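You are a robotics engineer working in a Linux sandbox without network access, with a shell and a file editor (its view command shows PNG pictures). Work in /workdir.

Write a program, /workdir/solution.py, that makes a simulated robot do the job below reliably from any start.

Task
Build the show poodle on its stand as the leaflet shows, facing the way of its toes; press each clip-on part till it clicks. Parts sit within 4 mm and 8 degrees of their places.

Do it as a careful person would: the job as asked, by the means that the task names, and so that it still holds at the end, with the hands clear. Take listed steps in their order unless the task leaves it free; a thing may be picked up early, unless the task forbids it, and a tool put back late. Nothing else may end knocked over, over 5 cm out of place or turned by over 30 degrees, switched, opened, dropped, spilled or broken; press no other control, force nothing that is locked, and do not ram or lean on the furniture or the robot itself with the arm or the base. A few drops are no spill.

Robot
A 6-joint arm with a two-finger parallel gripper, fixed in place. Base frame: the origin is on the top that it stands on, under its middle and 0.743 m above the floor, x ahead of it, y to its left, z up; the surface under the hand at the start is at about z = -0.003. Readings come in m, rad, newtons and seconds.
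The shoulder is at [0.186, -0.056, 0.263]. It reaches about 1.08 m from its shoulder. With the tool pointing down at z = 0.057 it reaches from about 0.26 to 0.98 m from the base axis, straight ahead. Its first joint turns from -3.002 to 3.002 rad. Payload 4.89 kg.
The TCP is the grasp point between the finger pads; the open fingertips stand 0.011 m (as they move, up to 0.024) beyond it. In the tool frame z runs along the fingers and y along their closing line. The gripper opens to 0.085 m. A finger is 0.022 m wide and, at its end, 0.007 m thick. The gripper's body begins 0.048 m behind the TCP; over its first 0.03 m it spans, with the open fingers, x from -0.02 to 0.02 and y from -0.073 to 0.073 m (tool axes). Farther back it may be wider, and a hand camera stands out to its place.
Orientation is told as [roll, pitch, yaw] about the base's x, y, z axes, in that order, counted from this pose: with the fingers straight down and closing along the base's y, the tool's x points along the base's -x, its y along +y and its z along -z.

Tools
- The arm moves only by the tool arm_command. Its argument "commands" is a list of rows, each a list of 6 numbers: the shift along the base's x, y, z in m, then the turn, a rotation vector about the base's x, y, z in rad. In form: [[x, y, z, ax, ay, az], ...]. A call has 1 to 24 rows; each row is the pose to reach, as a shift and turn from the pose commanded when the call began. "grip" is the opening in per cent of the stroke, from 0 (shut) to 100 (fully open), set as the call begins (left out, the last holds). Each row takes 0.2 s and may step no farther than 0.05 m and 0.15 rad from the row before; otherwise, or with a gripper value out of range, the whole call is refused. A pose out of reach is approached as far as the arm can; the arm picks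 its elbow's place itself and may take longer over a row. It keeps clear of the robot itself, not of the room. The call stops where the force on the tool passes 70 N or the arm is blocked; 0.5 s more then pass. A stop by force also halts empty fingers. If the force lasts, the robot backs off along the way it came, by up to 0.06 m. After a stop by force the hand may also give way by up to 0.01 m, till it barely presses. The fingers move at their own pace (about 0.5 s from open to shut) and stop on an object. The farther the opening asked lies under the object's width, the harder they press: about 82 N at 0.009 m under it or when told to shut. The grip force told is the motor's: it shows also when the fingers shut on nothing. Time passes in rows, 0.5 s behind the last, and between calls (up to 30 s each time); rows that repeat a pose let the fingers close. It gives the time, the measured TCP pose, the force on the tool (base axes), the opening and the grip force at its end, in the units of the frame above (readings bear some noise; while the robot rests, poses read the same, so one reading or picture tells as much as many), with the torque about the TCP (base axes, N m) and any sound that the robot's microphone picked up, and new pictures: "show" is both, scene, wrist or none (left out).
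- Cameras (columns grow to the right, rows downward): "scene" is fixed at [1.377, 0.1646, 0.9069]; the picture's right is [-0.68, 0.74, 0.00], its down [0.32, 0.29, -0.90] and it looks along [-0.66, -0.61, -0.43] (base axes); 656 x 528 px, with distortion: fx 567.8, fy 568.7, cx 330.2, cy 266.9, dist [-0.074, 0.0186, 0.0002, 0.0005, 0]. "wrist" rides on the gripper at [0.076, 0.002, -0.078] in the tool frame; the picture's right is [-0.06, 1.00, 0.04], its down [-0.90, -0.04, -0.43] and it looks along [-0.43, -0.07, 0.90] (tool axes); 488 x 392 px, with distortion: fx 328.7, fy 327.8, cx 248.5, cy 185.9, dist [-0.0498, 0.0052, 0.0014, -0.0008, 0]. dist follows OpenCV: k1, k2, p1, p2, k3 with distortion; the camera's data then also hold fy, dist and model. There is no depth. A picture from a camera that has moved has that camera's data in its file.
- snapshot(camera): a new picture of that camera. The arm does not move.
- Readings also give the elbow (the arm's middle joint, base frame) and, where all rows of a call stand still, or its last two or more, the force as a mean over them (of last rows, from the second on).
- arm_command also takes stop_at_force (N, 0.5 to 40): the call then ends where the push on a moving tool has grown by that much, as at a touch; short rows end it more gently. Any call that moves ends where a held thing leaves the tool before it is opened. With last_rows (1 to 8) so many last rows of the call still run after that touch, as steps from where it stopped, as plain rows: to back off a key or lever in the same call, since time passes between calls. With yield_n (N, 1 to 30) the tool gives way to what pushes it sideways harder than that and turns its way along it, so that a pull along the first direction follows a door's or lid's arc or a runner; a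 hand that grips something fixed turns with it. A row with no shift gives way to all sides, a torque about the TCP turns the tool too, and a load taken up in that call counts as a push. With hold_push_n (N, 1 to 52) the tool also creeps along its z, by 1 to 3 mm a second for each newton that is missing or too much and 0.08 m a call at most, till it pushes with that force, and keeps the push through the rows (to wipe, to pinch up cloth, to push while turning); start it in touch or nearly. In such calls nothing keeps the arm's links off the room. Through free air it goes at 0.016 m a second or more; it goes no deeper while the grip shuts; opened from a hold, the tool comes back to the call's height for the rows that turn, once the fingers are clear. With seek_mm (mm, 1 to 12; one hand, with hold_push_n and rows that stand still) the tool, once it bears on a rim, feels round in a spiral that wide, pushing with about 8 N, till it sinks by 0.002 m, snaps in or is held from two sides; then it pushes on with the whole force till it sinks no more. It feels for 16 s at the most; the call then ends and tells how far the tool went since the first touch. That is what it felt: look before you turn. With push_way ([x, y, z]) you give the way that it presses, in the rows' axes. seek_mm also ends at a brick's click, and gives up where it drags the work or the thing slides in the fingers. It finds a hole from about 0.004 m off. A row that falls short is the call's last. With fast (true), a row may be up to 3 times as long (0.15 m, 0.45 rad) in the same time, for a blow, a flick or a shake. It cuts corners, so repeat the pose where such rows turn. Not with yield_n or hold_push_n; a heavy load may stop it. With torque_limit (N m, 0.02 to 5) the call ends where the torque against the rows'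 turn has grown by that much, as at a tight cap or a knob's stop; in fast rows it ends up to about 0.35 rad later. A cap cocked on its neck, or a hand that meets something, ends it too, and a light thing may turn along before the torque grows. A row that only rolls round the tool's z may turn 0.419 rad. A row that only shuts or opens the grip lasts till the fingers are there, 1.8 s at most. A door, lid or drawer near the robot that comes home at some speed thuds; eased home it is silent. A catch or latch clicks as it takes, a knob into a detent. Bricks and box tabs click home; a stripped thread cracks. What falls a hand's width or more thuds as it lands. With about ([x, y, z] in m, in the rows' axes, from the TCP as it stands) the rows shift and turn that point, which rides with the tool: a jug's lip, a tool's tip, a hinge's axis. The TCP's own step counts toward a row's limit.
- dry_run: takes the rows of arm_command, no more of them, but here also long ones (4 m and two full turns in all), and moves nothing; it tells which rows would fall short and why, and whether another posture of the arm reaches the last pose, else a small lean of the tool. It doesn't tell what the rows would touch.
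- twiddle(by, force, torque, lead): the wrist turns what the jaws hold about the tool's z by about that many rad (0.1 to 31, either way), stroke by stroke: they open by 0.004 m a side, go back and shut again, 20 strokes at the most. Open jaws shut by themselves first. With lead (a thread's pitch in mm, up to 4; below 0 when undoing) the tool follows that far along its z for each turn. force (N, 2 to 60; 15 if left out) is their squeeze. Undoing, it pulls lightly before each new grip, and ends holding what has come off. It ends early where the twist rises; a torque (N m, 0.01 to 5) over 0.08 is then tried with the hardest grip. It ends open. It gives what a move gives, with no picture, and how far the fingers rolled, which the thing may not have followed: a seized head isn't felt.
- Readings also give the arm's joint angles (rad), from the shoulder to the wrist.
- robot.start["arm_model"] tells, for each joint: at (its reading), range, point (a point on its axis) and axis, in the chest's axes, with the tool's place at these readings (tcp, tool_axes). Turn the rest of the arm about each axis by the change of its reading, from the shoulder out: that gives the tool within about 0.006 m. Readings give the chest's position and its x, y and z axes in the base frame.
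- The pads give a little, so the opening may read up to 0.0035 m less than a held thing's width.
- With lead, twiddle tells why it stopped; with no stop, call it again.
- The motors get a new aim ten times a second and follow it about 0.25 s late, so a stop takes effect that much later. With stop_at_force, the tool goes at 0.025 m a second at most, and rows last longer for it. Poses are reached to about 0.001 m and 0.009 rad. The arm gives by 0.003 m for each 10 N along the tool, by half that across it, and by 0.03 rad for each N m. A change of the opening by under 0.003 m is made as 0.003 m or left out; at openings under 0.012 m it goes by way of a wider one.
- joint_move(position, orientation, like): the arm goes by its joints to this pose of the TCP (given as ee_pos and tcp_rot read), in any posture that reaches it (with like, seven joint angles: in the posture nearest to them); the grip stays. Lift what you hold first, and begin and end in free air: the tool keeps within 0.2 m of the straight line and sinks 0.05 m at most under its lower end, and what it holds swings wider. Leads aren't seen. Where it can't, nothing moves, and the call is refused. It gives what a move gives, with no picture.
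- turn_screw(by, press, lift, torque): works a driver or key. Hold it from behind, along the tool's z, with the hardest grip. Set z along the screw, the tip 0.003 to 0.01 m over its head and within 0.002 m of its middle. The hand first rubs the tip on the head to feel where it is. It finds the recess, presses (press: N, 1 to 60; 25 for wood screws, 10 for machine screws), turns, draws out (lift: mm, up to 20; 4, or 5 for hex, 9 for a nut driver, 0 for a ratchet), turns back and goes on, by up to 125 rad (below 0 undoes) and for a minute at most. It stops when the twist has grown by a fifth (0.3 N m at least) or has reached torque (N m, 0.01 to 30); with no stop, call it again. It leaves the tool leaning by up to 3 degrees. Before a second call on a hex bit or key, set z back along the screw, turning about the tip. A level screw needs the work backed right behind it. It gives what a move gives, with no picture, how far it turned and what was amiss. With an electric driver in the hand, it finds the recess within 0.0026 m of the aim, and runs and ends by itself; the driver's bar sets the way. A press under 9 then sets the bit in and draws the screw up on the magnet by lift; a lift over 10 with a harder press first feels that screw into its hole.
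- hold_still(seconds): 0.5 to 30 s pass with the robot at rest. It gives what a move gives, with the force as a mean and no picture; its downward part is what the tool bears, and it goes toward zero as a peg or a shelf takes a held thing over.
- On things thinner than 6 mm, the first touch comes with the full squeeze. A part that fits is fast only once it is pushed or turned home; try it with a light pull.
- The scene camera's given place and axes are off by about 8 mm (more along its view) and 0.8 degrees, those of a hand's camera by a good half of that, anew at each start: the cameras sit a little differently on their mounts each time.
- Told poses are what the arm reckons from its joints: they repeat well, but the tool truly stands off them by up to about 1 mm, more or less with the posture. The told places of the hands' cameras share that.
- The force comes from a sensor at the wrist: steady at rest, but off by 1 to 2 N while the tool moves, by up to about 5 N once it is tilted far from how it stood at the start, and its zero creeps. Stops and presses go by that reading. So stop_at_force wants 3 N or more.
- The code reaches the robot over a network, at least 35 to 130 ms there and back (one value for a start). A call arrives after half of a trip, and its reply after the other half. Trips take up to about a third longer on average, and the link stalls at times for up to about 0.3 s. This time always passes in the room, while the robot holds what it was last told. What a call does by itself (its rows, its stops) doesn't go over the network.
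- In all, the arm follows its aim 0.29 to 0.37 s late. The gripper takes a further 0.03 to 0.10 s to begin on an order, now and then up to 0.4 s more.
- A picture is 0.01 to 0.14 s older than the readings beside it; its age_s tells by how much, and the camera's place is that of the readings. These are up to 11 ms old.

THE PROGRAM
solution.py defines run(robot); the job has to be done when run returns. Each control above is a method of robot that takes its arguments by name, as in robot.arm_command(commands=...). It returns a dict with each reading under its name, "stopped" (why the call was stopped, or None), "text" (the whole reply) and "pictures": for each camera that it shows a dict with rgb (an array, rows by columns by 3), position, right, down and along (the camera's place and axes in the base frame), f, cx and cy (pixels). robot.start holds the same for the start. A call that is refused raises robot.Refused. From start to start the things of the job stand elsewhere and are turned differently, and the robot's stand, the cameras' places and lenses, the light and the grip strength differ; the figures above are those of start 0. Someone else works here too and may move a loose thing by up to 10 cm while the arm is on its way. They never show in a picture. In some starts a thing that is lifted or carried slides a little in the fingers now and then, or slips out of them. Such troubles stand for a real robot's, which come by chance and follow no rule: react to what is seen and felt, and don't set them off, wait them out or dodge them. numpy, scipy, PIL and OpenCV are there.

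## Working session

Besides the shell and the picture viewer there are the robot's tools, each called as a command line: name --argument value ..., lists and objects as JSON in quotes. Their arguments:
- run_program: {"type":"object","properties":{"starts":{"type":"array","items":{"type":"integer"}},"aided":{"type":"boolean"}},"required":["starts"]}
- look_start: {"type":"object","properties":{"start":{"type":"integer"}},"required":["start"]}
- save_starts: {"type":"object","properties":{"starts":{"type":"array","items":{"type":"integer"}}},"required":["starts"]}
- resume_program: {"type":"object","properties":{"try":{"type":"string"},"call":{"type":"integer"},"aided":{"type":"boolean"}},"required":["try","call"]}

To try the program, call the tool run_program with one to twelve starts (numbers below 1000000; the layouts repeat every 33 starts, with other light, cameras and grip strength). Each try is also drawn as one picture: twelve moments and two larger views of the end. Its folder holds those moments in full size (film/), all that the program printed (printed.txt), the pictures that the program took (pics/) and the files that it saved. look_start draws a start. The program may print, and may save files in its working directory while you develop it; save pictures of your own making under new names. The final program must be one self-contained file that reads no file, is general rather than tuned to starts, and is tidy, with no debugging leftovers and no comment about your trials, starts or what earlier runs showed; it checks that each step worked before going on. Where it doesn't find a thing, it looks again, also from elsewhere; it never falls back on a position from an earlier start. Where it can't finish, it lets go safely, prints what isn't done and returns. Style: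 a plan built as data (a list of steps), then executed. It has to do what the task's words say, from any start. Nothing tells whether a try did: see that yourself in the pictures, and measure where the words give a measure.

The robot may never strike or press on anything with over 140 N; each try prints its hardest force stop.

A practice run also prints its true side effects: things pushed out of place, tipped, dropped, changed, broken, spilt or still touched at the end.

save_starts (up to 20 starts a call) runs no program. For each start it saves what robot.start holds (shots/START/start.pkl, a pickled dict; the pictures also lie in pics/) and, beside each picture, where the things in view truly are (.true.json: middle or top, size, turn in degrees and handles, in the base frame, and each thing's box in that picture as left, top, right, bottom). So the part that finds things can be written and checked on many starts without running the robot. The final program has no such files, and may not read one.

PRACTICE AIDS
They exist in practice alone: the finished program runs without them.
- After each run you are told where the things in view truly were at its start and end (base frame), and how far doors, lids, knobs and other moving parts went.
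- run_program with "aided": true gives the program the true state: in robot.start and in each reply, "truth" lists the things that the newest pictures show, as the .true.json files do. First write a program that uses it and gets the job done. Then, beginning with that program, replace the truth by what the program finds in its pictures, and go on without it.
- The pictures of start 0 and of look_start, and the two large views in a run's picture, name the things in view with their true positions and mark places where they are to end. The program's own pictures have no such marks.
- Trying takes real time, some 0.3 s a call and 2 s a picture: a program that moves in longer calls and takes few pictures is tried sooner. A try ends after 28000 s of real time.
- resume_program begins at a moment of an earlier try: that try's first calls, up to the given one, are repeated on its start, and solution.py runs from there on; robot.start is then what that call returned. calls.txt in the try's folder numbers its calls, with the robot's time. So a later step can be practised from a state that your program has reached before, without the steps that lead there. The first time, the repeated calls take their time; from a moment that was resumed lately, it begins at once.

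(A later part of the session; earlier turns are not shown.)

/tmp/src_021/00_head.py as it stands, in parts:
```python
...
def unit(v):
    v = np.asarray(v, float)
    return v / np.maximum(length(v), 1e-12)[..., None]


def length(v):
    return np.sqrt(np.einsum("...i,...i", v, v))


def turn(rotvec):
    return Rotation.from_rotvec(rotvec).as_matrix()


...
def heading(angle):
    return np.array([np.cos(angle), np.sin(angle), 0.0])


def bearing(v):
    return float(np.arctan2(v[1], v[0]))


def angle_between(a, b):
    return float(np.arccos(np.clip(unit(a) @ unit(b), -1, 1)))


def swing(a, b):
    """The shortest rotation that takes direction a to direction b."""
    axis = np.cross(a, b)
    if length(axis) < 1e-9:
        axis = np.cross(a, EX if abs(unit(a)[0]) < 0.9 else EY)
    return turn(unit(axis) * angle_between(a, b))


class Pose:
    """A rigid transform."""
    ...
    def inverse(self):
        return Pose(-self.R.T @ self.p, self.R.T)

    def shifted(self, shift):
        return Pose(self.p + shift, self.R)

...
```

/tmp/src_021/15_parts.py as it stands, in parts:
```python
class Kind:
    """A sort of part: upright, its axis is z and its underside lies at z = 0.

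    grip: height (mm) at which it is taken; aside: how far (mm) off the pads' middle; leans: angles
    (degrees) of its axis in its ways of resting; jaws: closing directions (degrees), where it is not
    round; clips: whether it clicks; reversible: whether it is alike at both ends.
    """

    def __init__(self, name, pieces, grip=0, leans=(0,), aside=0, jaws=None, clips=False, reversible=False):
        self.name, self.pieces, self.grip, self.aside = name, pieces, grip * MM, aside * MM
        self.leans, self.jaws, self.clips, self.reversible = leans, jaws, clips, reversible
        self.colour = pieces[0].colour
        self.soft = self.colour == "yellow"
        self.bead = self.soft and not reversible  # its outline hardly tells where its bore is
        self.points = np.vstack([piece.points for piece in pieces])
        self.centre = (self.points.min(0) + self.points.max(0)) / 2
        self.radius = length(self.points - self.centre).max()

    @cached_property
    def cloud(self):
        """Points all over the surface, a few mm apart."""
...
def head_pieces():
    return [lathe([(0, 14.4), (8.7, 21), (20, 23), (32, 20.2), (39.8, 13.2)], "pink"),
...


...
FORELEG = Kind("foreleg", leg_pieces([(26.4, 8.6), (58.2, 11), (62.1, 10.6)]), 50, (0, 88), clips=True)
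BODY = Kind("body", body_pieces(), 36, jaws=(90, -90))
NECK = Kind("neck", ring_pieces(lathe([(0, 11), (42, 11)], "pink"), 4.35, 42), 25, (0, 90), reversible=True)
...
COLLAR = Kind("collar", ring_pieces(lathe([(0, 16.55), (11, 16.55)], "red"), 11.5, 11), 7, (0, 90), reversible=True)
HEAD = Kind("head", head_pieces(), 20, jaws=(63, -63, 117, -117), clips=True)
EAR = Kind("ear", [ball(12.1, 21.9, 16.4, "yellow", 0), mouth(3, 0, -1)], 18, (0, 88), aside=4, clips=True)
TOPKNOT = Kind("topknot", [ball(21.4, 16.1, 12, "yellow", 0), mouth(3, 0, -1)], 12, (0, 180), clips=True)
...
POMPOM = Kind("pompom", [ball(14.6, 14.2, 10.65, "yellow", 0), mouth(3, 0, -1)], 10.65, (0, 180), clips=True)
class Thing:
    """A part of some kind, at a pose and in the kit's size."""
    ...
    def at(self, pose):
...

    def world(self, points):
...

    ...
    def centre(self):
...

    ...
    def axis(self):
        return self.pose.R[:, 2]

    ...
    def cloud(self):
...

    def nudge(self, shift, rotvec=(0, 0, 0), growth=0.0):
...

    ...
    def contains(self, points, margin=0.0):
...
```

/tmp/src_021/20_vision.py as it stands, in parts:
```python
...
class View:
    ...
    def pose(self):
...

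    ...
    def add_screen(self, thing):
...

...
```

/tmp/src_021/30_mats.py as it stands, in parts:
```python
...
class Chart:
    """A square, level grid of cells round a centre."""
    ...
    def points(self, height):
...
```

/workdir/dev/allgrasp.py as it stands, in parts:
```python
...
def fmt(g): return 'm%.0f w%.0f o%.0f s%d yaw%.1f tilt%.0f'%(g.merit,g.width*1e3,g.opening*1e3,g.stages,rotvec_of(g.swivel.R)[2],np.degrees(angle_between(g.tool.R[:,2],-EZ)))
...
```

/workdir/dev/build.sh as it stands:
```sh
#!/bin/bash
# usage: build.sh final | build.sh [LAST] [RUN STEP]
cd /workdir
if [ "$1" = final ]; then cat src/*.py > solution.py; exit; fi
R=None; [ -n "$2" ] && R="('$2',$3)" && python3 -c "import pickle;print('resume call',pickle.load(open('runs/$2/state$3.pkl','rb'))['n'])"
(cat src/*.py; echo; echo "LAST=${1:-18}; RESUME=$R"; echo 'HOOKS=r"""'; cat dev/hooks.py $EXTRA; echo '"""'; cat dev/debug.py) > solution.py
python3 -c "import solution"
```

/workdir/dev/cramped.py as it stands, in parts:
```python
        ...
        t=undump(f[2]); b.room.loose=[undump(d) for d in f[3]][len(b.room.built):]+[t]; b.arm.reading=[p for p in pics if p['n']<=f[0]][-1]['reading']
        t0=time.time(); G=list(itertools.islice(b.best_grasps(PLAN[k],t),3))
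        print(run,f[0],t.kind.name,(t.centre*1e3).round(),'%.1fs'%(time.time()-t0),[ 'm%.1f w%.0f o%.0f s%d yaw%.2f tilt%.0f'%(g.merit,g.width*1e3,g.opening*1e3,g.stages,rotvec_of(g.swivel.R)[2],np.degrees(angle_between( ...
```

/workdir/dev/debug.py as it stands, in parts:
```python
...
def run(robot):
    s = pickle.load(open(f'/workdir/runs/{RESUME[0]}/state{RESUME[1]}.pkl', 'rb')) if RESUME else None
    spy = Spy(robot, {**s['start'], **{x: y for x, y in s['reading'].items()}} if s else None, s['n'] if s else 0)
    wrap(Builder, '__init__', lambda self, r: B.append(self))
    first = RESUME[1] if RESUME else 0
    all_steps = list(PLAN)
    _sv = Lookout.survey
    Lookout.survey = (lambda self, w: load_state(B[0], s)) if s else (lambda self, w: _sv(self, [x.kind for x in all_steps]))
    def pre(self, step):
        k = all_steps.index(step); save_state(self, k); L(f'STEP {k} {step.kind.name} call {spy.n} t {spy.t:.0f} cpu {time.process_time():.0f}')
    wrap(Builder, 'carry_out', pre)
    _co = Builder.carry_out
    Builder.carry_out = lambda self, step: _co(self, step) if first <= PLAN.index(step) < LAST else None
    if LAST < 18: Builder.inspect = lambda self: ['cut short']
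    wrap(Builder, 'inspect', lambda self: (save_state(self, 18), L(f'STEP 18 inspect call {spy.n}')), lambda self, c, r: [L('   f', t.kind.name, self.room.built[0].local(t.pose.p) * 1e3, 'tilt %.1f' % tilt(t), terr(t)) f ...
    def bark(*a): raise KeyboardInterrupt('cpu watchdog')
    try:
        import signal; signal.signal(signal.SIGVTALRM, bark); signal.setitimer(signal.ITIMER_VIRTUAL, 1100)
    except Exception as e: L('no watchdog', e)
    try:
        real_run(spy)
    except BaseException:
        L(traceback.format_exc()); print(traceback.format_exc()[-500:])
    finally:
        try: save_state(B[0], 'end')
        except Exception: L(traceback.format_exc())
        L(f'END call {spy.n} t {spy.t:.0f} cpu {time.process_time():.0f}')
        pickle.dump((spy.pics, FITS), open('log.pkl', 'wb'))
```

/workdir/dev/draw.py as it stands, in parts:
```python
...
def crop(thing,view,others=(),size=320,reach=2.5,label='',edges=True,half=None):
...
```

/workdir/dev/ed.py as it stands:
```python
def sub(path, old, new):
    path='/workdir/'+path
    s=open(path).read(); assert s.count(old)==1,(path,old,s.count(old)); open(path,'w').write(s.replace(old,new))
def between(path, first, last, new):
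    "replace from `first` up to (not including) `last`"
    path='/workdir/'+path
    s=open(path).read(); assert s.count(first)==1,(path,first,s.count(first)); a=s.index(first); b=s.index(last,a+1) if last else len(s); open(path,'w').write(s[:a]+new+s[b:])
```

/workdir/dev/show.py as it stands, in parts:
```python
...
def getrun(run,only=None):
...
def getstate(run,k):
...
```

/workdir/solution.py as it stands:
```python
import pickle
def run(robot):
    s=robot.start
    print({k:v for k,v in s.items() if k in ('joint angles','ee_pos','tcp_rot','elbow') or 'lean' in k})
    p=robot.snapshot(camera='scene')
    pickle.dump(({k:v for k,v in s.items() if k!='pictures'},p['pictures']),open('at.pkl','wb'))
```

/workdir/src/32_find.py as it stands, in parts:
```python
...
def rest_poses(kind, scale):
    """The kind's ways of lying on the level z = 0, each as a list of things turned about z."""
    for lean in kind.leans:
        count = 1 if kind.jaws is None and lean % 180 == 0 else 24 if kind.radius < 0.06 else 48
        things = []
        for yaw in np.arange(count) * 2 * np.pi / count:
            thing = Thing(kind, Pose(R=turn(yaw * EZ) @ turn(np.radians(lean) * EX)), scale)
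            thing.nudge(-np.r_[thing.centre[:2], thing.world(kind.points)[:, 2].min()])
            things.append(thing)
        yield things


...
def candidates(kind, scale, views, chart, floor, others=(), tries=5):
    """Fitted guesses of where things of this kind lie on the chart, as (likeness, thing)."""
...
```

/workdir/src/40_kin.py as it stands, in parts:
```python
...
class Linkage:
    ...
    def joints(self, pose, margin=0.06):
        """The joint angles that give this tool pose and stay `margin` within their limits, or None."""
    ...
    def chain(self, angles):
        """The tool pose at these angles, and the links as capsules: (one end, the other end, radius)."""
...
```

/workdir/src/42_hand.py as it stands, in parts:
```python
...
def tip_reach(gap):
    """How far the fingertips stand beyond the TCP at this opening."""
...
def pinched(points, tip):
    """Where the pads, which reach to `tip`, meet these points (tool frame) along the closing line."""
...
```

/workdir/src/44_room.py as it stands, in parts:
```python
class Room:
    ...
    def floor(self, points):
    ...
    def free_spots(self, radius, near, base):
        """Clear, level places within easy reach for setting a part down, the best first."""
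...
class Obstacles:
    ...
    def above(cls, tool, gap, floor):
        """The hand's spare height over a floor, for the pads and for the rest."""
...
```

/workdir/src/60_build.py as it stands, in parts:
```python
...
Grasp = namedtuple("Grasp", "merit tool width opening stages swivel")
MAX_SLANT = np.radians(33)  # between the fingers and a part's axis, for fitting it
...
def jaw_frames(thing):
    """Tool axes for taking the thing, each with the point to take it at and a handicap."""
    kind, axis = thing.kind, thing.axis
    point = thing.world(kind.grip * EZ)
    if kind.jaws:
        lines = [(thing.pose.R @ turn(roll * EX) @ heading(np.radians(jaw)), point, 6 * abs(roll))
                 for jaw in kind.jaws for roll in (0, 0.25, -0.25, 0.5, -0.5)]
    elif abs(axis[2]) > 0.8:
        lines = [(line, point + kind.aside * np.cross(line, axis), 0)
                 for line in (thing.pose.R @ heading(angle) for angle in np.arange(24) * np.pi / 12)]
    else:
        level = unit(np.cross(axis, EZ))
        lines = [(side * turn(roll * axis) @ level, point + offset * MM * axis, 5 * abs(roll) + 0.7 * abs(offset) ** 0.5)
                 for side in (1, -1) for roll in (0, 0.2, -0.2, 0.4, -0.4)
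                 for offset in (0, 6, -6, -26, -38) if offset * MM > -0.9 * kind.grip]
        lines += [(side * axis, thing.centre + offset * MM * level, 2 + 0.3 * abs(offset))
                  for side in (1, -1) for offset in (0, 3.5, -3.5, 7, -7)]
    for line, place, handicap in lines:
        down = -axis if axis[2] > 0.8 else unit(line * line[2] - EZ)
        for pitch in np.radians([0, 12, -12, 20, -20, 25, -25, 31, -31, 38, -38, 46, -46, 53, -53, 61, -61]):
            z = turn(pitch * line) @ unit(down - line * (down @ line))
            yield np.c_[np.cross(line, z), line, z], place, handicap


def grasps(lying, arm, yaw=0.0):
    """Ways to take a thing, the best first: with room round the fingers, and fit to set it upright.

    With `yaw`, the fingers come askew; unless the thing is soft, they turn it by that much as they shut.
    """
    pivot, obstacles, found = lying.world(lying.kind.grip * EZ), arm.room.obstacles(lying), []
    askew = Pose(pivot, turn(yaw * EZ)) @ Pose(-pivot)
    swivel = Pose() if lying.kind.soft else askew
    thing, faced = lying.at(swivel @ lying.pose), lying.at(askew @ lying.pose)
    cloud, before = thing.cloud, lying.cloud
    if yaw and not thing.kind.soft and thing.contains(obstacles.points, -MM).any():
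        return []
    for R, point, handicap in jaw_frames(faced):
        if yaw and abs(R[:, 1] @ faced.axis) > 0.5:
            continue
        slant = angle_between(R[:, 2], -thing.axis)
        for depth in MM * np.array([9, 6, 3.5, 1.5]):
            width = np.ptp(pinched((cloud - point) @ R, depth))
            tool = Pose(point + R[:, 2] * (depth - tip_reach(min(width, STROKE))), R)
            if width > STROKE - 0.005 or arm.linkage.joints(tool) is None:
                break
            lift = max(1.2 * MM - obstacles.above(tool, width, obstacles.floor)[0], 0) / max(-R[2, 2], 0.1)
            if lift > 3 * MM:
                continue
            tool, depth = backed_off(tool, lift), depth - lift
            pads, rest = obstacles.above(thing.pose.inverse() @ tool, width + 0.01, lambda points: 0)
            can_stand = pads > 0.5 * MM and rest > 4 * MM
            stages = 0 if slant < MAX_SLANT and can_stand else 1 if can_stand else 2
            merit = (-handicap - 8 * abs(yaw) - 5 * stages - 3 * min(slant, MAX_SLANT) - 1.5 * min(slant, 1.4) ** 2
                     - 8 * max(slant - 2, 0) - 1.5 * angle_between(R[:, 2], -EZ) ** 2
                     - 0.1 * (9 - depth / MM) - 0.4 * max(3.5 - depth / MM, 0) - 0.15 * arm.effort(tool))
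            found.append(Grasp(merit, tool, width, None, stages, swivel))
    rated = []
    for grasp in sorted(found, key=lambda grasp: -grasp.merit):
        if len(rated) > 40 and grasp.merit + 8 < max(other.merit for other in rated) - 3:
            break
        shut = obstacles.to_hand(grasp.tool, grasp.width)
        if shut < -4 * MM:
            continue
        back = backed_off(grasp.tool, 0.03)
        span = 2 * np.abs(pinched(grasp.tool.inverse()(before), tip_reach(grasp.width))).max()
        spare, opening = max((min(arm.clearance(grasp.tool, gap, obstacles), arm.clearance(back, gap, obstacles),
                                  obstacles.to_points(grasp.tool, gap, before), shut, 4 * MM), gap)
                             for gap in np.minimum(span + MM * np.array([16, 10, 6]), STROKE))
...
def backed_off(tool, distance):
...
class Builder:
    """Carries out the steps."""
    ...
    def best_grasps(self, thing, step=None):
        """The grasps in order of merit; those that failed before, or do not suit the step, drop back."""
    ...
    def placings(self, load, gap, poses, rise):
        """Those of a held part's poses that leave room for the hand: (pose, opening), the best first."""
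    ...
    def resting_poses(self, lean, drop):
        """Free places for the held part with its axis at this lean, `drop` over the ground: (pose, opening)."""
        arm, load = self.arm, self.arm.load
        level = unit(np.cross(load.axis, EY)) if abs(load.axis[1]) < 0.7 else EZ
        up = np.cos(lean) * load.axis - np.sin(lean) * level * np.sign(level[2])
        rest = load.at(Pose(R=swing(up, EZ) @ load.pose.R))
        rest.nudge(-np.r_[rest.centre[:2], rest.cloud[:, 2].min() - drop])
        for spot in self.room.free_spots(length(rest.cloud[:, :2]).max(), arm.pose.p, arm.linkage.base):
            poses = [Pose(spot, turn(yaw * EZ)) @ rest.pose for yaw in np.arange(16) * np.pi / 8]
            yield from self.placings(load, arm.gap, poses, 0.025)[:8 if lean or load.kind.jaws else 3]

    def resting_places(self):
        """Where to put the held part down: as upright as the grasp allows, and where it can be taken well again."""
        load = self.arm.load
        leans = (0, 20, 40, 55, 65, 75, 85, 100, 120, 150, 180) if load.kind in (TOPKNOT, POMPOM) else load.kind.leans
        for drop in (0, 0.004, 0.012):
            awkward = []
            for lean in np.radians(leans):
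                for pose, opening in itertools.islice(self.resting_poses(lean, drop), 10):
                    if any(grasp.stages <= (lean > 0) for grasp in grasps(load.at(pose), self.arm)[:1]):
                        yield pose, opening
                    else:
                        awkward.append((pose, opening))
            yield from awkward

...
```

```bash
cd /workdir && sed -i 's/best_grasps(PLAN\[k\],t)/best_grasps(t,PLAN[k])/' dev/cramped.py && python3 - <<'E'
exec(open('/workdir/dev/ed.py').read())
F='src/15_parts.py'
between(F,'    grip: height (mm)','        self.colour = pieces[0]','''    grip: height (mm) at which it is taken; aside: how far (mm) off the pads' middle; leans: angles
    (degrees) of its axis in its ways of resting; clips: whether it clicks; reversible: whether it is
    alike at both ends. Where it is not round, jaws: closing directions (degrees); tumbles: its ways
    of lying after a fall, as lean and bearing (degrees) of its upper side, to be mirrored in y.
    """

    def __init__(self, name, pieces, grip=0, leans=(0,), aside=0, clips=False, reversible=False, jaws=None, tumbles=()):
        self.name, self.pieces, self.grip, self.aside = name, pieces, grip * MM, aside * MM
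        self.leans, self.clips, self.reversible, self.jaws, self.tumbles = leans, clips, reversible, jaws, tumbles
''')
sub(F,'36, jaws=(90, -90))','36, jaws=(90, -90), tumbles=[(103, 90)])')
sub(F,'HEAD = Kind("head", head_pieces(), 20, jaws=(63, -63, 117, -117), clips=True)','''HEAD = Kind("head", head_pieces(), 20, clips=True, jaws=(63, -63, 117, -117),
            tumbles=[(134, 120), (134, 57), (103, 34), (65, 15)])''')
between('src/32_find.py','    for lean in kind.leans:','            thing.nudge(-np.r_[thing.centre[:2], thing.world','''    ups = [(lean, 90) for lean in kind.leans] + [(lean, side * way) for lean, way in kind.tumbles for side in (1, -1)]
    for lean, way in ups:
        count = 1 if kind.jaws is None and lean % 180 == 0 else 24 if kind.radius < 0.06 else 48
        things = []
        for yaw in np.arange(count) * 360 / count:
            thing = Thing(kind, Pose(R=Rotation.from_euler("zxz", (90 - way, lean, yaw), degrees=True).as_matrix()), scale)
''')
F='src/60_build.py'
sub(F,'''    if kind.jaws:
        lines = [(thing.pose.R @ turn(roll * EX) @ heading(np.radians(jaw)), point, 6 * abs(roll))
                 for jaw in kind.jaws for roll in (0, 0.25, -0.25, 0.5, -0.5)]
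''','''    if kind.jaws and axis[2] > 0.8:
        lines = [(thing.pose.R @ turn(roll * EX) @ heading(np.radians(jaw)), point, 6 * abs(roll))
                 for jaw in kind.jaws for roll in (0, 0.25, -0.25, 0.5, -0.5)]
    elif kind.jaws:
        ahead = thing.pose.R[:, 0]
        lines = [np.cos(roll) * heading(bearing(ahead) + angle) + np.sin(roll) * EZ
                 for angle in np.arange(24) * np.pi / 12 for roll in (0, 0.2, -0.2, 0.4, -0.4, 0.55, -0.55, 0.7, -0.7)]
        lines = [(line, point, abs(line[2])) for line in lines if abs(line @ ahead) < np.cos(np.radians(kind.jaws[0] - 6))]
''')
sub(F,'''            if width > STROKE - 0.005 or arm.linkage.joints(tool) is None:
                break
''','''            if arm.linkage.joints(tool) is None:
                break
''')
sub(F,'            if lift > 3 * MM:\n','            if lift > 3 * MM or width > (0.056 * thing.scale if thing.kind.jaws else STROKE - 0.005):\n')
between(F,'        level = unit(np.cross(load.axis, EY)) if','    def resting_places','''        aslant = abs(load.axis[1])
        for level in [np.cross(load.axis, EY)] * (aslant < 0.97) + [EZ - load.axis[2] * load.axis] * (aslant > 0.2):
            up = np.cos(lean) * load.axis - np.sin(lean) * unit(level) * np.copysign(1, level[2])
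            rest = load.at(Pose(R=swing(up, EZ) @ load.pose.R))
            rest.nudge(-np.r_[rest.centre[:2], rest.cloud[:, 2].min() - drop])
            spots = self.room.free_spots(length(rest.cloud[:, :2]).max(), arm.pose.p, arm.linkage.base)
            rounds = ([Pose(spot, turn(yaw * EZ)) @ rest.pose for yaw in np.arange(16) * np.pi / 8] for spot in spots)
            best = (self.placings(load, arm.gap, poses, 0.025)[:8 if lean or load.kind.jaws else 3] for poses in rounds)
            yield from itertools.islice(itertools.chain.from_iterable(best), 10)

''')
sub(F,'aslant = abs(load.axis[1])','aslant = abs(float(load.axis[1]))')
sub(F,'for pose, opening in itertools.islice(self.resting_poses(lean, drop), 10):','for pose, opening in self.resting_poses(lean, drop):')
sub(F,'''        leans = (0, 20, 40, 55, 65, 75, 85, 100, 120, 150, 180) if load.kind in (TOPKNOT, POMPOM) else load.kind.leans
''','''        rights_itself = load.kind in (BODY, HEAD, TOPKNOT, POMPOM)
        leans = (0, 15, 28, 40, 52, 65, 75, 85, 100, 120, 150, 180) if rights_itself else load.kind.leans
''')
E
awk '/STEP 12/,0' runs/021_start4/trace.txt | grep -v ' t1[0-9][0-9][0-9] ' | cut -c1-150 | head -50 | tr '\n' ';'
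cat > /tmp/h1.py <<'E'
exec(open('/workdir/dev/allgrasp.py').read())
run='021_start4'; b=getstate(run,'end'); V,fits=getrun(run,range(735,790)); print([(n,v.who[-3]) for n,v in V.items()])
u=[u for v in V.values() for u in v.truth if 'head' in u['name']][-1]; print(u)
E
python3 /tmp/h1.py
```

```text
STEP 12 head call 718 t 1098 cpu 111;  #721 pic look;  #724 pic look; measure head [ 558.3 -107.6   30.1] moved [-3.2 -5.8  0.2] tilt 0 err [ 1.3 -0.6  1.1] truetilt 0 like 0.96 views 2;  #727 pic pick; grasp w46.3 o62.3 m4.0 tilt0 slant0 0;  gap 45.4/18 True;  #732 pic check_load; load d [-0.5  0.2  0.2] base d [-0.1  0.1  0.4] rot [ 0.2  0.8 -0.1] slant 1.0 agree 0.91 err [ 0.8 -1.2  1.1] truetilt 0; fit; TROUBLE the head slipped out of the fingers; SEARCH head [ 558.8 -120.4  276.9] 1;  #739 pic look;  #743 pic look;  #746 pic look; SEARCH head [498.4 -82.4  -4.9] 15;  #749 pic look;  #753 pic look;  #756 pic look;  #759 pic look;  #763 pic look;  #766 pic look;  #769 pic look;  #773 pic look;  #776 pic look;  #779 pic look;  #783 pic look;  #786 pic look;  #789 pic look;  #793 pic look;  #797 pic look;  #800 pic look;  #804 pic look;  #807 pic look;  #810 pic look;  #814 pic look;  #818 pic look;  #822 pic look;  #825 pic look;  #828 pic look;  #831 pic look;  #832 dry would fall short: row 4, 5, 6, 7, 8, 9, 10, 11, 12, 13, 14, 15, 16, 17, 18, 19, 20, 21, 22, 23, 24 (row 4: the arm would meet the ;  #833 dry would fall short: row 4, 5, 6, 7, 8, 9, 10, 11, 12, 13, 14, 15, 16, 17, 18, 19, 20, 21, 22, 23, 24 (row 4: the arm would meet the ;  #834 dry would fall short: row 22, 23, 24 (row 22: the arm would meet the robot's body; short by 0.005 m and 0.052 rad; no clear posture re;  #835 dry would fall short: row 22, 23, 24 (row 22: the arm would meet the robot's body; short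 by 0.005 m and 0.052 rad; no clear posture re;  #836 dry would fall short: row 22, 23, 24 (row 22: the arm would meet the robot's body; short by 0.011 m and 0.122 rad; no clear posture re;  #837 dry would fall short: row 21, 22, 23, 24 (row 21: the arm would meet the robot's body; short by 0.005 m and 0.052 rad; no clear postur;  #838 dry would fall short: row 21, 22, 23, 24 (row 21: the arm would meet the robot's body; short by 0.013 m and 0.157 rad; no clear postur;  #839 dry would fall short: row 21, 22, 23, 24 (row 21: the arm would meet the robot's body; short by 0.014 m and 0.157 rad; no clear postur;  #840 dry would fall short: row 20, 21, 22, 23, 24 (row 20: the arm would meet the robot's body; short by 0.008 m and 0.087 rad; no clear po;[(739, 'search'), (743, 'search'), (746, 'search'), (749, 'search'), (753, 'search'), (756, 'search'), (759, 'search'), (763, 'search'), (766, 'search'), (769, 'search'), (773, 'search'), (776, 'search'), (779, 'search'), (783, 'search'), (786, 'search'), (789, 'search')]
{'name': 'poodle head', 'centre': [0.501, -0.128, 0.017], 'size': [0.078, 0.083, 0.051], 'yaw': 0.0, 'tilt': 134, 'foot_top_z': [-0.04, 0.075]}
```

```bash
cd /workdir && cat > /tmp/h1.py <<'E'
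exec(open('/workdir/dev/allgrasp.py').read())
run='021_start4'; b=getstate(run,'end'); V,fits=getrun(run,range(735,750)); vs=list(V.values())
for v in vs: v.add_screen(b.room.leaflet)
t0=time.time(); ch=Chart((.558,-.12,0),.28,2*MM); C=candidates(HEAD,b.room.scale,vs,ch,b.room.floor(ch.points(0.0)),b.room.things,6); print(time.time()-t0)
for s,t in C[:6]: print('%.2f'%s,t.centre*1e3,np.degrees(angle_between(t.axis,EZ)),np.degrees(bearing(t.pose.R[2])))
t=C[0][1]; cv2.imwrite('/tmp/p.png',np.hstack([crop(t,v) for v in vs]))
def trial(t):
    b.room.loose.append(t); t0=time.time(); g=next(b.best_grasps(t),None); t1=time.time(); b.room.loose.remove(t)
    if not g: print('no grasp'); return
    b.arm.load=t.at(g.tool.inverse()@t.pose); b.arm.reading={**b.arm.reading,'finger_gap':g.width}
    r=next(b.resting_places(),None)
    print(t.kind.name,'lean %.0f az %.0f'%(np.degrees(angle_between(t.axis,EZ)),np.degrees(bearing(t.pose.R[2]))),fmt(g),'line',t.pose.R.T@g.tool.R[:,1],'slant %.0f'%np.degrees(angle_between(g.tool.R[:,2],-t.axis)),'-> lean',r and round(np.degrees(angle_between(r[0].R[:,2],EZ))),'%.0f+%.0fs'%(t1-t0,time.time()-t1),flush=True); b.arm.load=None
trial(t)
for K in (HEAD,BODY):
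  for things in list(rest_poses(K,b.room.scale))[1::2]:
    for i in (1,9,17):
        t=things[i]; P=np.array([.5,-.128,0]); P[2]=b.room.floor(P); trial(t.at(t.pose.shifted(P)))
E
python3 /tmp/h1.py
```

```text
7.3516552448272705
0.97 [ 501.21 -128.25   16.68] 134.5037333070515 -120.0091703929265
0.67 [ 505.05 -132.89   30.63] 13.569823403537203 -145.40794774484914
0.53 [ 500.67 -139.57   17.16] 131.3505119325857 118.861459333619
0.39 [ 505.3  -130.77   24.72] 138.86942291331525 -76.47102268216909
0.37 [ 470.05 -128.36   32.39] 128.71520073687037 44.528973756409556
0.31 [ 491.31 -131.     44.44] 61.53365714992687 -13.567561855076319
head lean 135 az -120 m-7 w53 o74 s2 yaw0.0 tilt23 line [ 0.53 -0.63  0.57] slant 112 -> lean 52 10+3s
head lean 134 az 120 m-8 w52 o73 s2 yaw0.0 tilt23 line [0.36 0.48 0.8 ] slant 115 -> lean 65 9+23s
head lean 134 az 120 m-7 w56 o82 s2 yaw0.0 tilt23 line [0.31 0.64 0.7 ] slant 113 -> lean 65 10+4s
head lean 134 az 120 m-8 w52 o71 s2 yaw0.0 tilt33 line [-0.53 -0.63 -0.57] slant 103 -> lean 40 12+4s
head lean 134 az 57 m-8 w52 o71 s2 yaw0.0 tilt23 line [0.45 0.09 0.89] slant 112 -> lean 65 8+5s
head lean 134 az 57 m-8 w55 o73 s2 yaw0.0 tilt23 line [-0.15  0.46  0.87] slant 113 -> lean 65 10+4s
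head lean 134 az 57 m-8 w55 o73 s2 yaw0.0 tilt23 line [-0.15  0.46  0.87] slant 113 -> lean 65 12+4s
head lean 103 az 34 m-7 w55 o79 s2 yaw0.0 tilt0 line [-0.15 -0.18 -0.97] slant 103 -> lean 65 15+3s
head lean 103 az 34 m-7 w55 o79 s2 yaw0.0 tilt0 line [0.15 0.18 0.97] slant 103 -> lean 65 16+4s
head lean 103 az 34 m-7 w54 o72 s2 yaw0.0 tilt17 line [-0.31 -0.28 -0.91] slant 115 -> lean 65 17+3s
head lean 65 az 15 m1 w45 o62 s0 yaw0.0 tilt37 line [-0.46 -0.87  0.19] slant 33 -> lean 0 2+3s
head lean 65 az 15 m5 w46 o62 s0 yaw0.0 tilt39 line [ 0.51 -0.85 -0.11] slant 26 -> lean 0 2+3s
head lean 65 az 15 m3 w48 o64 s0 yaw0.0 tilt38 line [ 0.46  0.77 -0.45] slant 29 -> lean 0 3+3s
body lean 103 az 90 m-7 w47 o64 s2 yaw0.0 tilt0 line [-0.   -0.22 -0.97] slant 103 -> lean 40 5+1s
body lean 103 az 90 m-7 w47 o64 s2 yaw0.0 tilt0 line [-0.    0.22  0.97] slant 103 -> lean 40 5+2s
body lean 103 az 90 m-7 w47 o64 s2 yaw0.0 tilt0 line [-0.    0.22  0.97] slant 103 -> lean 40 5+2s
```

View /tmp/p.png

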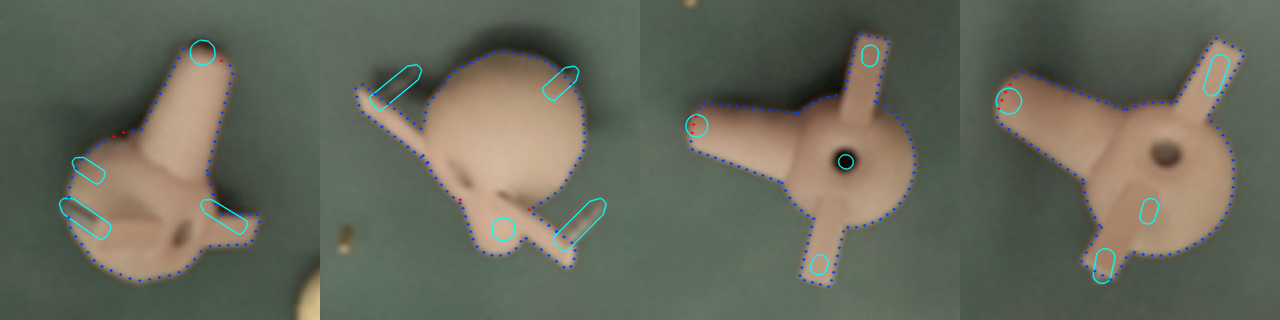

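```bash
cd /workdir && python3 - <<'E'
exec(open('/workdir/dev/ed.py').read())
F='src/60_build.py'
sub('src/15_parts.py','''        self.points = np.vstack([piece.points for piece in pieces])
''','''        self.rights_itself = bool(tumbles) or 180 in leans  # when it is let go leaning
        self.points = np.vstack([piece.points for piece in pieces])
''')
sub(F,'''        rights_itself = load.kind in (BODY, HEAD, TOPKNOT, POMPOM)
''','')
sub(F,'if rights_itself else','if load.kind.rights_itself else')
between(F,'def grasps(lying','    rated = []\n    for grasp in sorted(found','''def grasps(lying, arm, yaw=0.0):
    """Ways to take a thing, the best first: with room round the fingers, and fit to set it upright.

    With `yaw`, the fingers come askew; unless the thing is soft, they turn it by that much as they shut.
    """
    kind, obstacles, found = lying.kind, arm.room.obstacles(lying), []
    pivot = lying.world(kind.grip * EZ)
    askew = Pose(pivot, turn(yaw * EZ)) @ Pose(-pivot)
    swivel = Pose() if kind.soft else askew
    thing, faced = lying.at(swivel @ lying.pose), lying.at(askew @ lying.pose)
    cloud, before = thing.cloud, lying.cloud
    if yaw and not kind.soft and thing.contains(obstacles.points, -MM).any():
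        return []
    for R, point, handicap in jaw_frames(faced):
        if yaw and abs(R[:, 1] @ faced.axis) > 0.5:
            continue
        slant, local = angle_between(R[:, 2], -thing.axis), (cloud - point) @ R
        handicap += (8 * abs(yaw) + 1.5 * angle_between(R[:, 2], -EZ) ** 2 + 3 * min(slant, MAX_SLANT)
                     + 1.5 * min(slant, 1.4) ** 2 + 10 * max(slant - (1.2 if kind.rights_itself else 2), 0))
        for depth in MM * np.array([9, 6, 3.5, 1.5]):
            low, high = pinched(local, depth)
            width = min(high - low, STROKE)
            tool = Pose(point + R[:, 2] * (depth - tip_reach(width)), R)
            effort = arm.effort(tool)
            if effort == np.inf:
                break
            lift = max(1.2 * MM - obstacles.above(tool, width, obstacles.floor)[0], 0) / max(-R[2, 2], 0.1)
            if lift > 3 * MM or width > STROKE - 0.005 or (kind.jaws and abs(low + high) > 3 * MM):
                continue
            tool, depth = backed_off(tool, lift), depth - lift
            pads, rest = obstacles.above(thing.pose.inverse() @ tool, width + 0.01, lambda points: 0)
            can_stand = pads > 0.5 * MM and rest > 4 * MM
            stages = 0 if slant < MAX_SLANT and can_stand else 1 if can_stand else 2
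            merit = -handicap - 5 * stages - 0.1 * (9 - depth / MM) - 0.4 * max(3.5 - depth / MM, 0) - 0.15 * effort
            found.append(Grasp(merit, tool, width, None, stages, swivel))
''')
E
sed -i 's/\[1::2\]:/[0:1]+list(rest_poses(K,b.room.scale))[1::2]:/' /tmp/h1.py; python3 /tmp/h1.py | tail -n +8
```

```text
head lean 135 az -120 m-14 w47 o64 s2 yaw0.0 tilt39 line [ 0.53 -0.63  0.57] slant 97 -> lean 40 5+9s
head lean 0 az 0 m4 w46 o62 s0 yaw0.0 tilt0 line [-0.45  0.89  0.  ] slant 0 -> lean 0 3+3s
head lean 0 az 0 m4 w46 o62 s0 yaw0.0 tilt0 line [ 0.45 -0.89  0.  ] slant 0 -> lean 0 3+3s
head lean 0 az 0 m4 w46 o62 s0 yaw0.0 tilt0 line [-0.45  0.89  0.  ] slant 0 -> lean 0 3+3s
head lean 134 az 120 m-14 w49 o65 s2 yaw0.0 tilt33 line [ 0.47 -0.09 -0.88] slant 103 -> lean 52 5+3s
head lean 134 az 120 m-12 w47 o64 s2 yaw0.0 tilt54 line [0.53 0.63 0.57] slant 85 -> lean 28 3+3s
head lean 134 az 120 m-12 w50 o69 s2 yaw0.0 tilt53 line [0.47 0.76 0.44] slant 88 -> lean 40 3+6s
head lean 134 az 57 m-14 w55 o71 s2 yaw0.0 tilt33 line [ 0.15 -0.46 -0.87] slant 103 -> lean 52 6+4s
head lean 134 az 57 m-14 w52 o71 s2 yaw0.0 tilt43 line [0.45 0.09 0.89] slant 98 -> lean 40 6+6s
head lean 134 az 57 m-15 w51 o69 s2 yaw0.0 tilt32 line [-0.2   0.33  0.92] slant 104 -> lean 52 9+8s
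head lean 103 az 34 m-10 w57 o75 s2 yaw0.0 tilt23 line [ 0.07 -0.45  0.89] slant 82 -> lean 52 4+9s
head lean 103 az 34 m-8 w46 o63 s1 yaw0.0 tilt61 line [ 0.51 -0.84 -0.2 ] slant 43 -> lean 0 3+3s
head lean 103 az 34 m-12 w56 o73 s2 yaw0.0 tilt17 line [-0.25  0.36 -0.9 ] slant 87 -> lean 40 5+4s
head lean 65 az 15 m1 w45 o62 s0 yaw0.0 tilt37 line [-0.46 -0.87  0.19] slant 33 -> lean 0 3+4s
head lean 65 az 15 m5 w46 o62 s0 yaw0.0 tilt39 line [ 0.51 -0.85 -0.11] slant 26 -> lean 0 3+3s
head lean 65 az 15 m3 w48 o64 s0 yaw0.0 tilt38 line [ 0.46  0.77 -0.45] slant 29 -> lean 0 4+4s
body lean 0 az 0 m8 w51 o68 s0 yaw0.0 tilt0 line [0. 1. 0.] slant 0 -> lean 0 1+1s
body lean 0 az 0 m8 w51 o68 s0 yaw0.0 tilt0 line [0. 1. 0.] slant 0 -> lean 0 1+1s
body lean 0 az 0 m8 w51 o68 s0 yaw0.0 tilt0 line [0. 1. 0.] slant 0 -> lean 0 1+1s
body lean 103 az 90 m-8 w47 o64 s2 yaw0.0 tilt32 line [-0.    0.32 -0.95] slant 71 -> lean 15 2+2s
body lean 103 az 90 m-8 w47 o64 s2 yaw0.0 tilt32 line [-0.   -0.32  0.95] slant 71 -> lean 15 2+2s
body lean 103 az 90 m-8 w47 o64 s2 yaw0.0 tilt40 line [-0.   -0.46  0.89] slant 63 -> lean 15 2+1s
```

```bash
cd /workdir && mkdir -p runs/x1 && cp runs/021_start4/stateend.pkl runs/x1/state12.pkl && sed -i "s/^wrap(Lookout, 'search'.*/wrap(Lookout, 'search', lambda self, *a: L(' SEARCH', a[0].name, a[1][0] * 1e3, len(a[1])))\nwrap(Builder, 'overshadowed', None, lambda self, c, r, s: L(' OVERSHADOWED', r.kind.name) if r else None)/" dev/hooks.py && python3 - <<'E'
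exec(open('/workdir/dev/ed.py').read())
sub('dev/debug.py',"    if LAST < 18:","    if s: Builder.make_room = lambda self, steps: None\n    if LAST < 18:")
E
dev/build.sh 13 x1 12
```

```text
resume call 923
```

resume_program --try "021_start4" --call 923 --aided true

```text
start 4: the program ran to its end; ended at 1619 s after 130 calls; force stops 0; side effects: none; picture: runs/028_start4/film.png
truly, at the start (base frame, m): poodle stand middle [0.498, -0.367, 0.036], turned 94.0 degrees; ankle cuff middle [0.705, -0.742, 0.012], turned 118.0 degrees; ankle cuff middle [0.607, -0.548, 0.017], turned 5.0 degrees; ankle cuff middle [0.581, -0.596, 0.017], turned -86.0 degrees; ankle cuff middle [0.473, -0.11, 0.017], turned -63.0 degrees; poodle body middle [0.737, -0.635, 0.058], turned 10.0 degrees; poodle neck middle [0.398, -0.109, 0.024], turned -110.0 degrees; mane ring middle [0.408, -0.027, 0.014], turned 152.0 degrees; model collar middle [0.537, -0.011, 0.009], turned -40.0 degrees; foreleg middle [0.559, -0.667, 0.013], turned 121.0 degrees; foreleg middle [0.372, -0.657, 0.005], turned 116.0 degrees; hind leg middle [0.362, -0.748, 0.009], turned -52.0 degrees; hind leg middle [0.534, -0.73, 0.017], turned 8.0 degrees; poodle head middle [0.561, -0.101, 0.029], turned -31.0 degrees; poodle ear middle [0.339, -0.06, 0.007], turned -98.0 degrees; poodle ear middle [0.471, -0.21, 0.015], turned 17.0 degrees
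truly, at the end (base frame, m): poodle stand middle [0.498, -0.367, 0.036], turned 94.0 degrees; ankle cuff middle [0.512, -0.31, 0.042], turned -10.0 degrees; ankle cuff middle [0.52, -0.421, 0.042], turned -26.0 degrees; ankle cuff middle [0.476, -0.313, 0.042], turned -50.0 degrees; ankle cuff middle [0.483, -0.423, 0.042], turned 164.0 degrees; poodle body middle [0.498, -0.365, 0.177], turned 94.0 degrees; mane ring middle [0.494, -0.308, 0.187], turned -153.0 degrees; model collar middle [0.493, -0.308, 0.204], turned -85.0 degrees; foreleg middle [0.476, -0.313, 0.093], turned -29.0 degrees; foreleg middle [0.513, -0.31, 0.093], turned 112.0 degrees; hind leg middle [0.484, -0.423, 0.093], turned -111.0 degrees; hind leg middle [0.52, -0.421, 0.093], turned -31.0 degrees; poodle head middle [0.493, -0.292, 0.245], turned 94.0 degrees; poodle ear middle [0.304, -0.066, 0.006], turned -170.0 degrees; poodle ear middle [0.457, -0.218, 0.015], turned 118.0 degrees; topknot middle [0.63, 0.047, 0.009], turned 149.0 degrees
Not done: cut short
```

```bash
cd /workdir && grep -v '#' runs/028_start4/trace.txt | cut -c1-175; grep -c leant runs/028_start4/trace.txt
```

```text
STEP 12 head call 924 t 0 cpu 1
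 SEARCH head [ 438.4 -648.8   -4.9] 15
 measure head [ 501.5 -128.4   16.6] moved [ 0.1  0.2 -0.2] tilt 134 err [ 0.5 -0.4 -0.4] truetilt 134 like 0.99 views 2
 grasp w47.4 o63.7 m-13.2 tilt39 slant97 2
  gap 46.7/19 True
 load d [-0.3  0.6  0.5] base d [-0.4  0.6  0.5] rot [-0.3 -0.2 -0.4] slant 97.5 agree 0.88 err [ 1.5  0.6 -0.4] truetilt 134
 fit
 set_down
 load d [-0.2  0.1  0.1] base d [-0.3  0.1  0.1] rot [-0.   0.1 -0. ] slant 97.4 agree 0.94 err [-1.3 -0.4 -0.6] truetilt 40
 let_go
 measure head [ 660.5 -282.8   22.1] moved [ 0.5 11.8 -5.5] tilt 1 err [-0.5 -0.8  1.1] truetilt 0 like 0.93 views 2
 grasp w46.2 o62.3 m2.9 tilt12 slant13 0
  gap 45.4/19 True
 load d [-0.  -0.1  0.8] base d [-0.1  0.   0.7] rot [-0.3 -0.2  0.1] slant 13.0 agree 0.86 err [-1.3 -0.6  0.6] truetilt 0
 fit
 load d [-0.   0.   0.1] base d [-0.4  0.  -0.2] rot [ 0.  -1.  -0.1] slant 14.0 agree 0.87 err [-0.5  0.6  0.7] truetilt 1
 model d [-0.5 -0.5  0. ] yaw 0.02 agree 0.70 True err [-0.2 -0.1  2.1] truetilt 0
 home [ 491.6 -312.5  255.7]
 load d [-0.1  0.2  0.4] base d [-0.2  0.3  0.3] rot [-0.1 -0.4 -0. ] slant 14.5 agree 0.88 err [0.2 1.4 0. ] truetilt 2
 model d [0.2 0.1 0. ] yaw 0.11 agree 0.76 True err [-0.  -0.   2.1] truetilt 0
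 home [ 491.4 -312.3  255.9]
 thread
 let_go
 model d [-0.3 -0.2  0. ] yaw -0.43 agree 0.84 True err [-0.3 -0.2  2.1] truetilt 0
 seated head d [0.4 0.7 0.7] rot [ 0.5 -0.   0.5] err [-0.6  1.2  1.1] truetilt 1 
STEP 18 inspect call 1052
   f stand [0. 0. 0.] tilt 0.0 err [-0.3 -0.2  2.1] truetilt 0
   f ankle cuff [-55.   18.   32.5] tilt 0.0 err [ 0.3 -0.9  0.1] truetilt 0
   f ankle cuff [-55.  -18.   32.5] tilt 0.0 err [-0.4 -0.4  0.1] truetilt 0
   f ankle cuff [55.  18.  32.5] tilt 0.0 err [-0.2 -0.1  0.1] truetilt 0
   f ankle cuff [ 55.  -18.   32.5] tilt 0.0 err [ 0.  -0.6  0.1] truetilt 0
   f hind leg [-55.   18.   60.5] tilt 0.0 err [-0.7 -0.9  0.8] truetilt 0
   f hind leg [-55.  -18.   60.5] tilt 0.0 err [-0.4 -0.4  0.8] truetilt 0
   f foreleg [55.  18.  60.5] tilt 0.0 err [-0.3 -0.1  0.7] truetilt 0
   f foreleg [ 55.  -18.   60.5] tilt 0.0 err [-1.  -0.6  0.8] truetilt 0
   f body [  0.3  -0.2 122.3] tilt 0.0 err [-0.2 -1.  -0.1] truetilt 0
   f neck [ 58.3   0.1 179.8] tilt 0.0 err [-0.5 -0.5  0.8] truetilt 0
   f mane ring [ 58.3   0.1 179.8] tilt 0.0 err [-0.5 -0.5  0.7] truetilt 0
   f collar [ 58.3   0.1 201.8] tilt 0.0 err [ 0.5 -0.5  0.4] truetilt 0
   f head [ 59.   -0.3 222.5] tilt 0.0 err [-0.6  1.4  1. ] truetilt 1
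END call 1053 t 1619 cpu 75
0
```

```bash
cd /workdir && dev/build.sh && cp -r src /tmp/src_029
```

```text
(no output)
```

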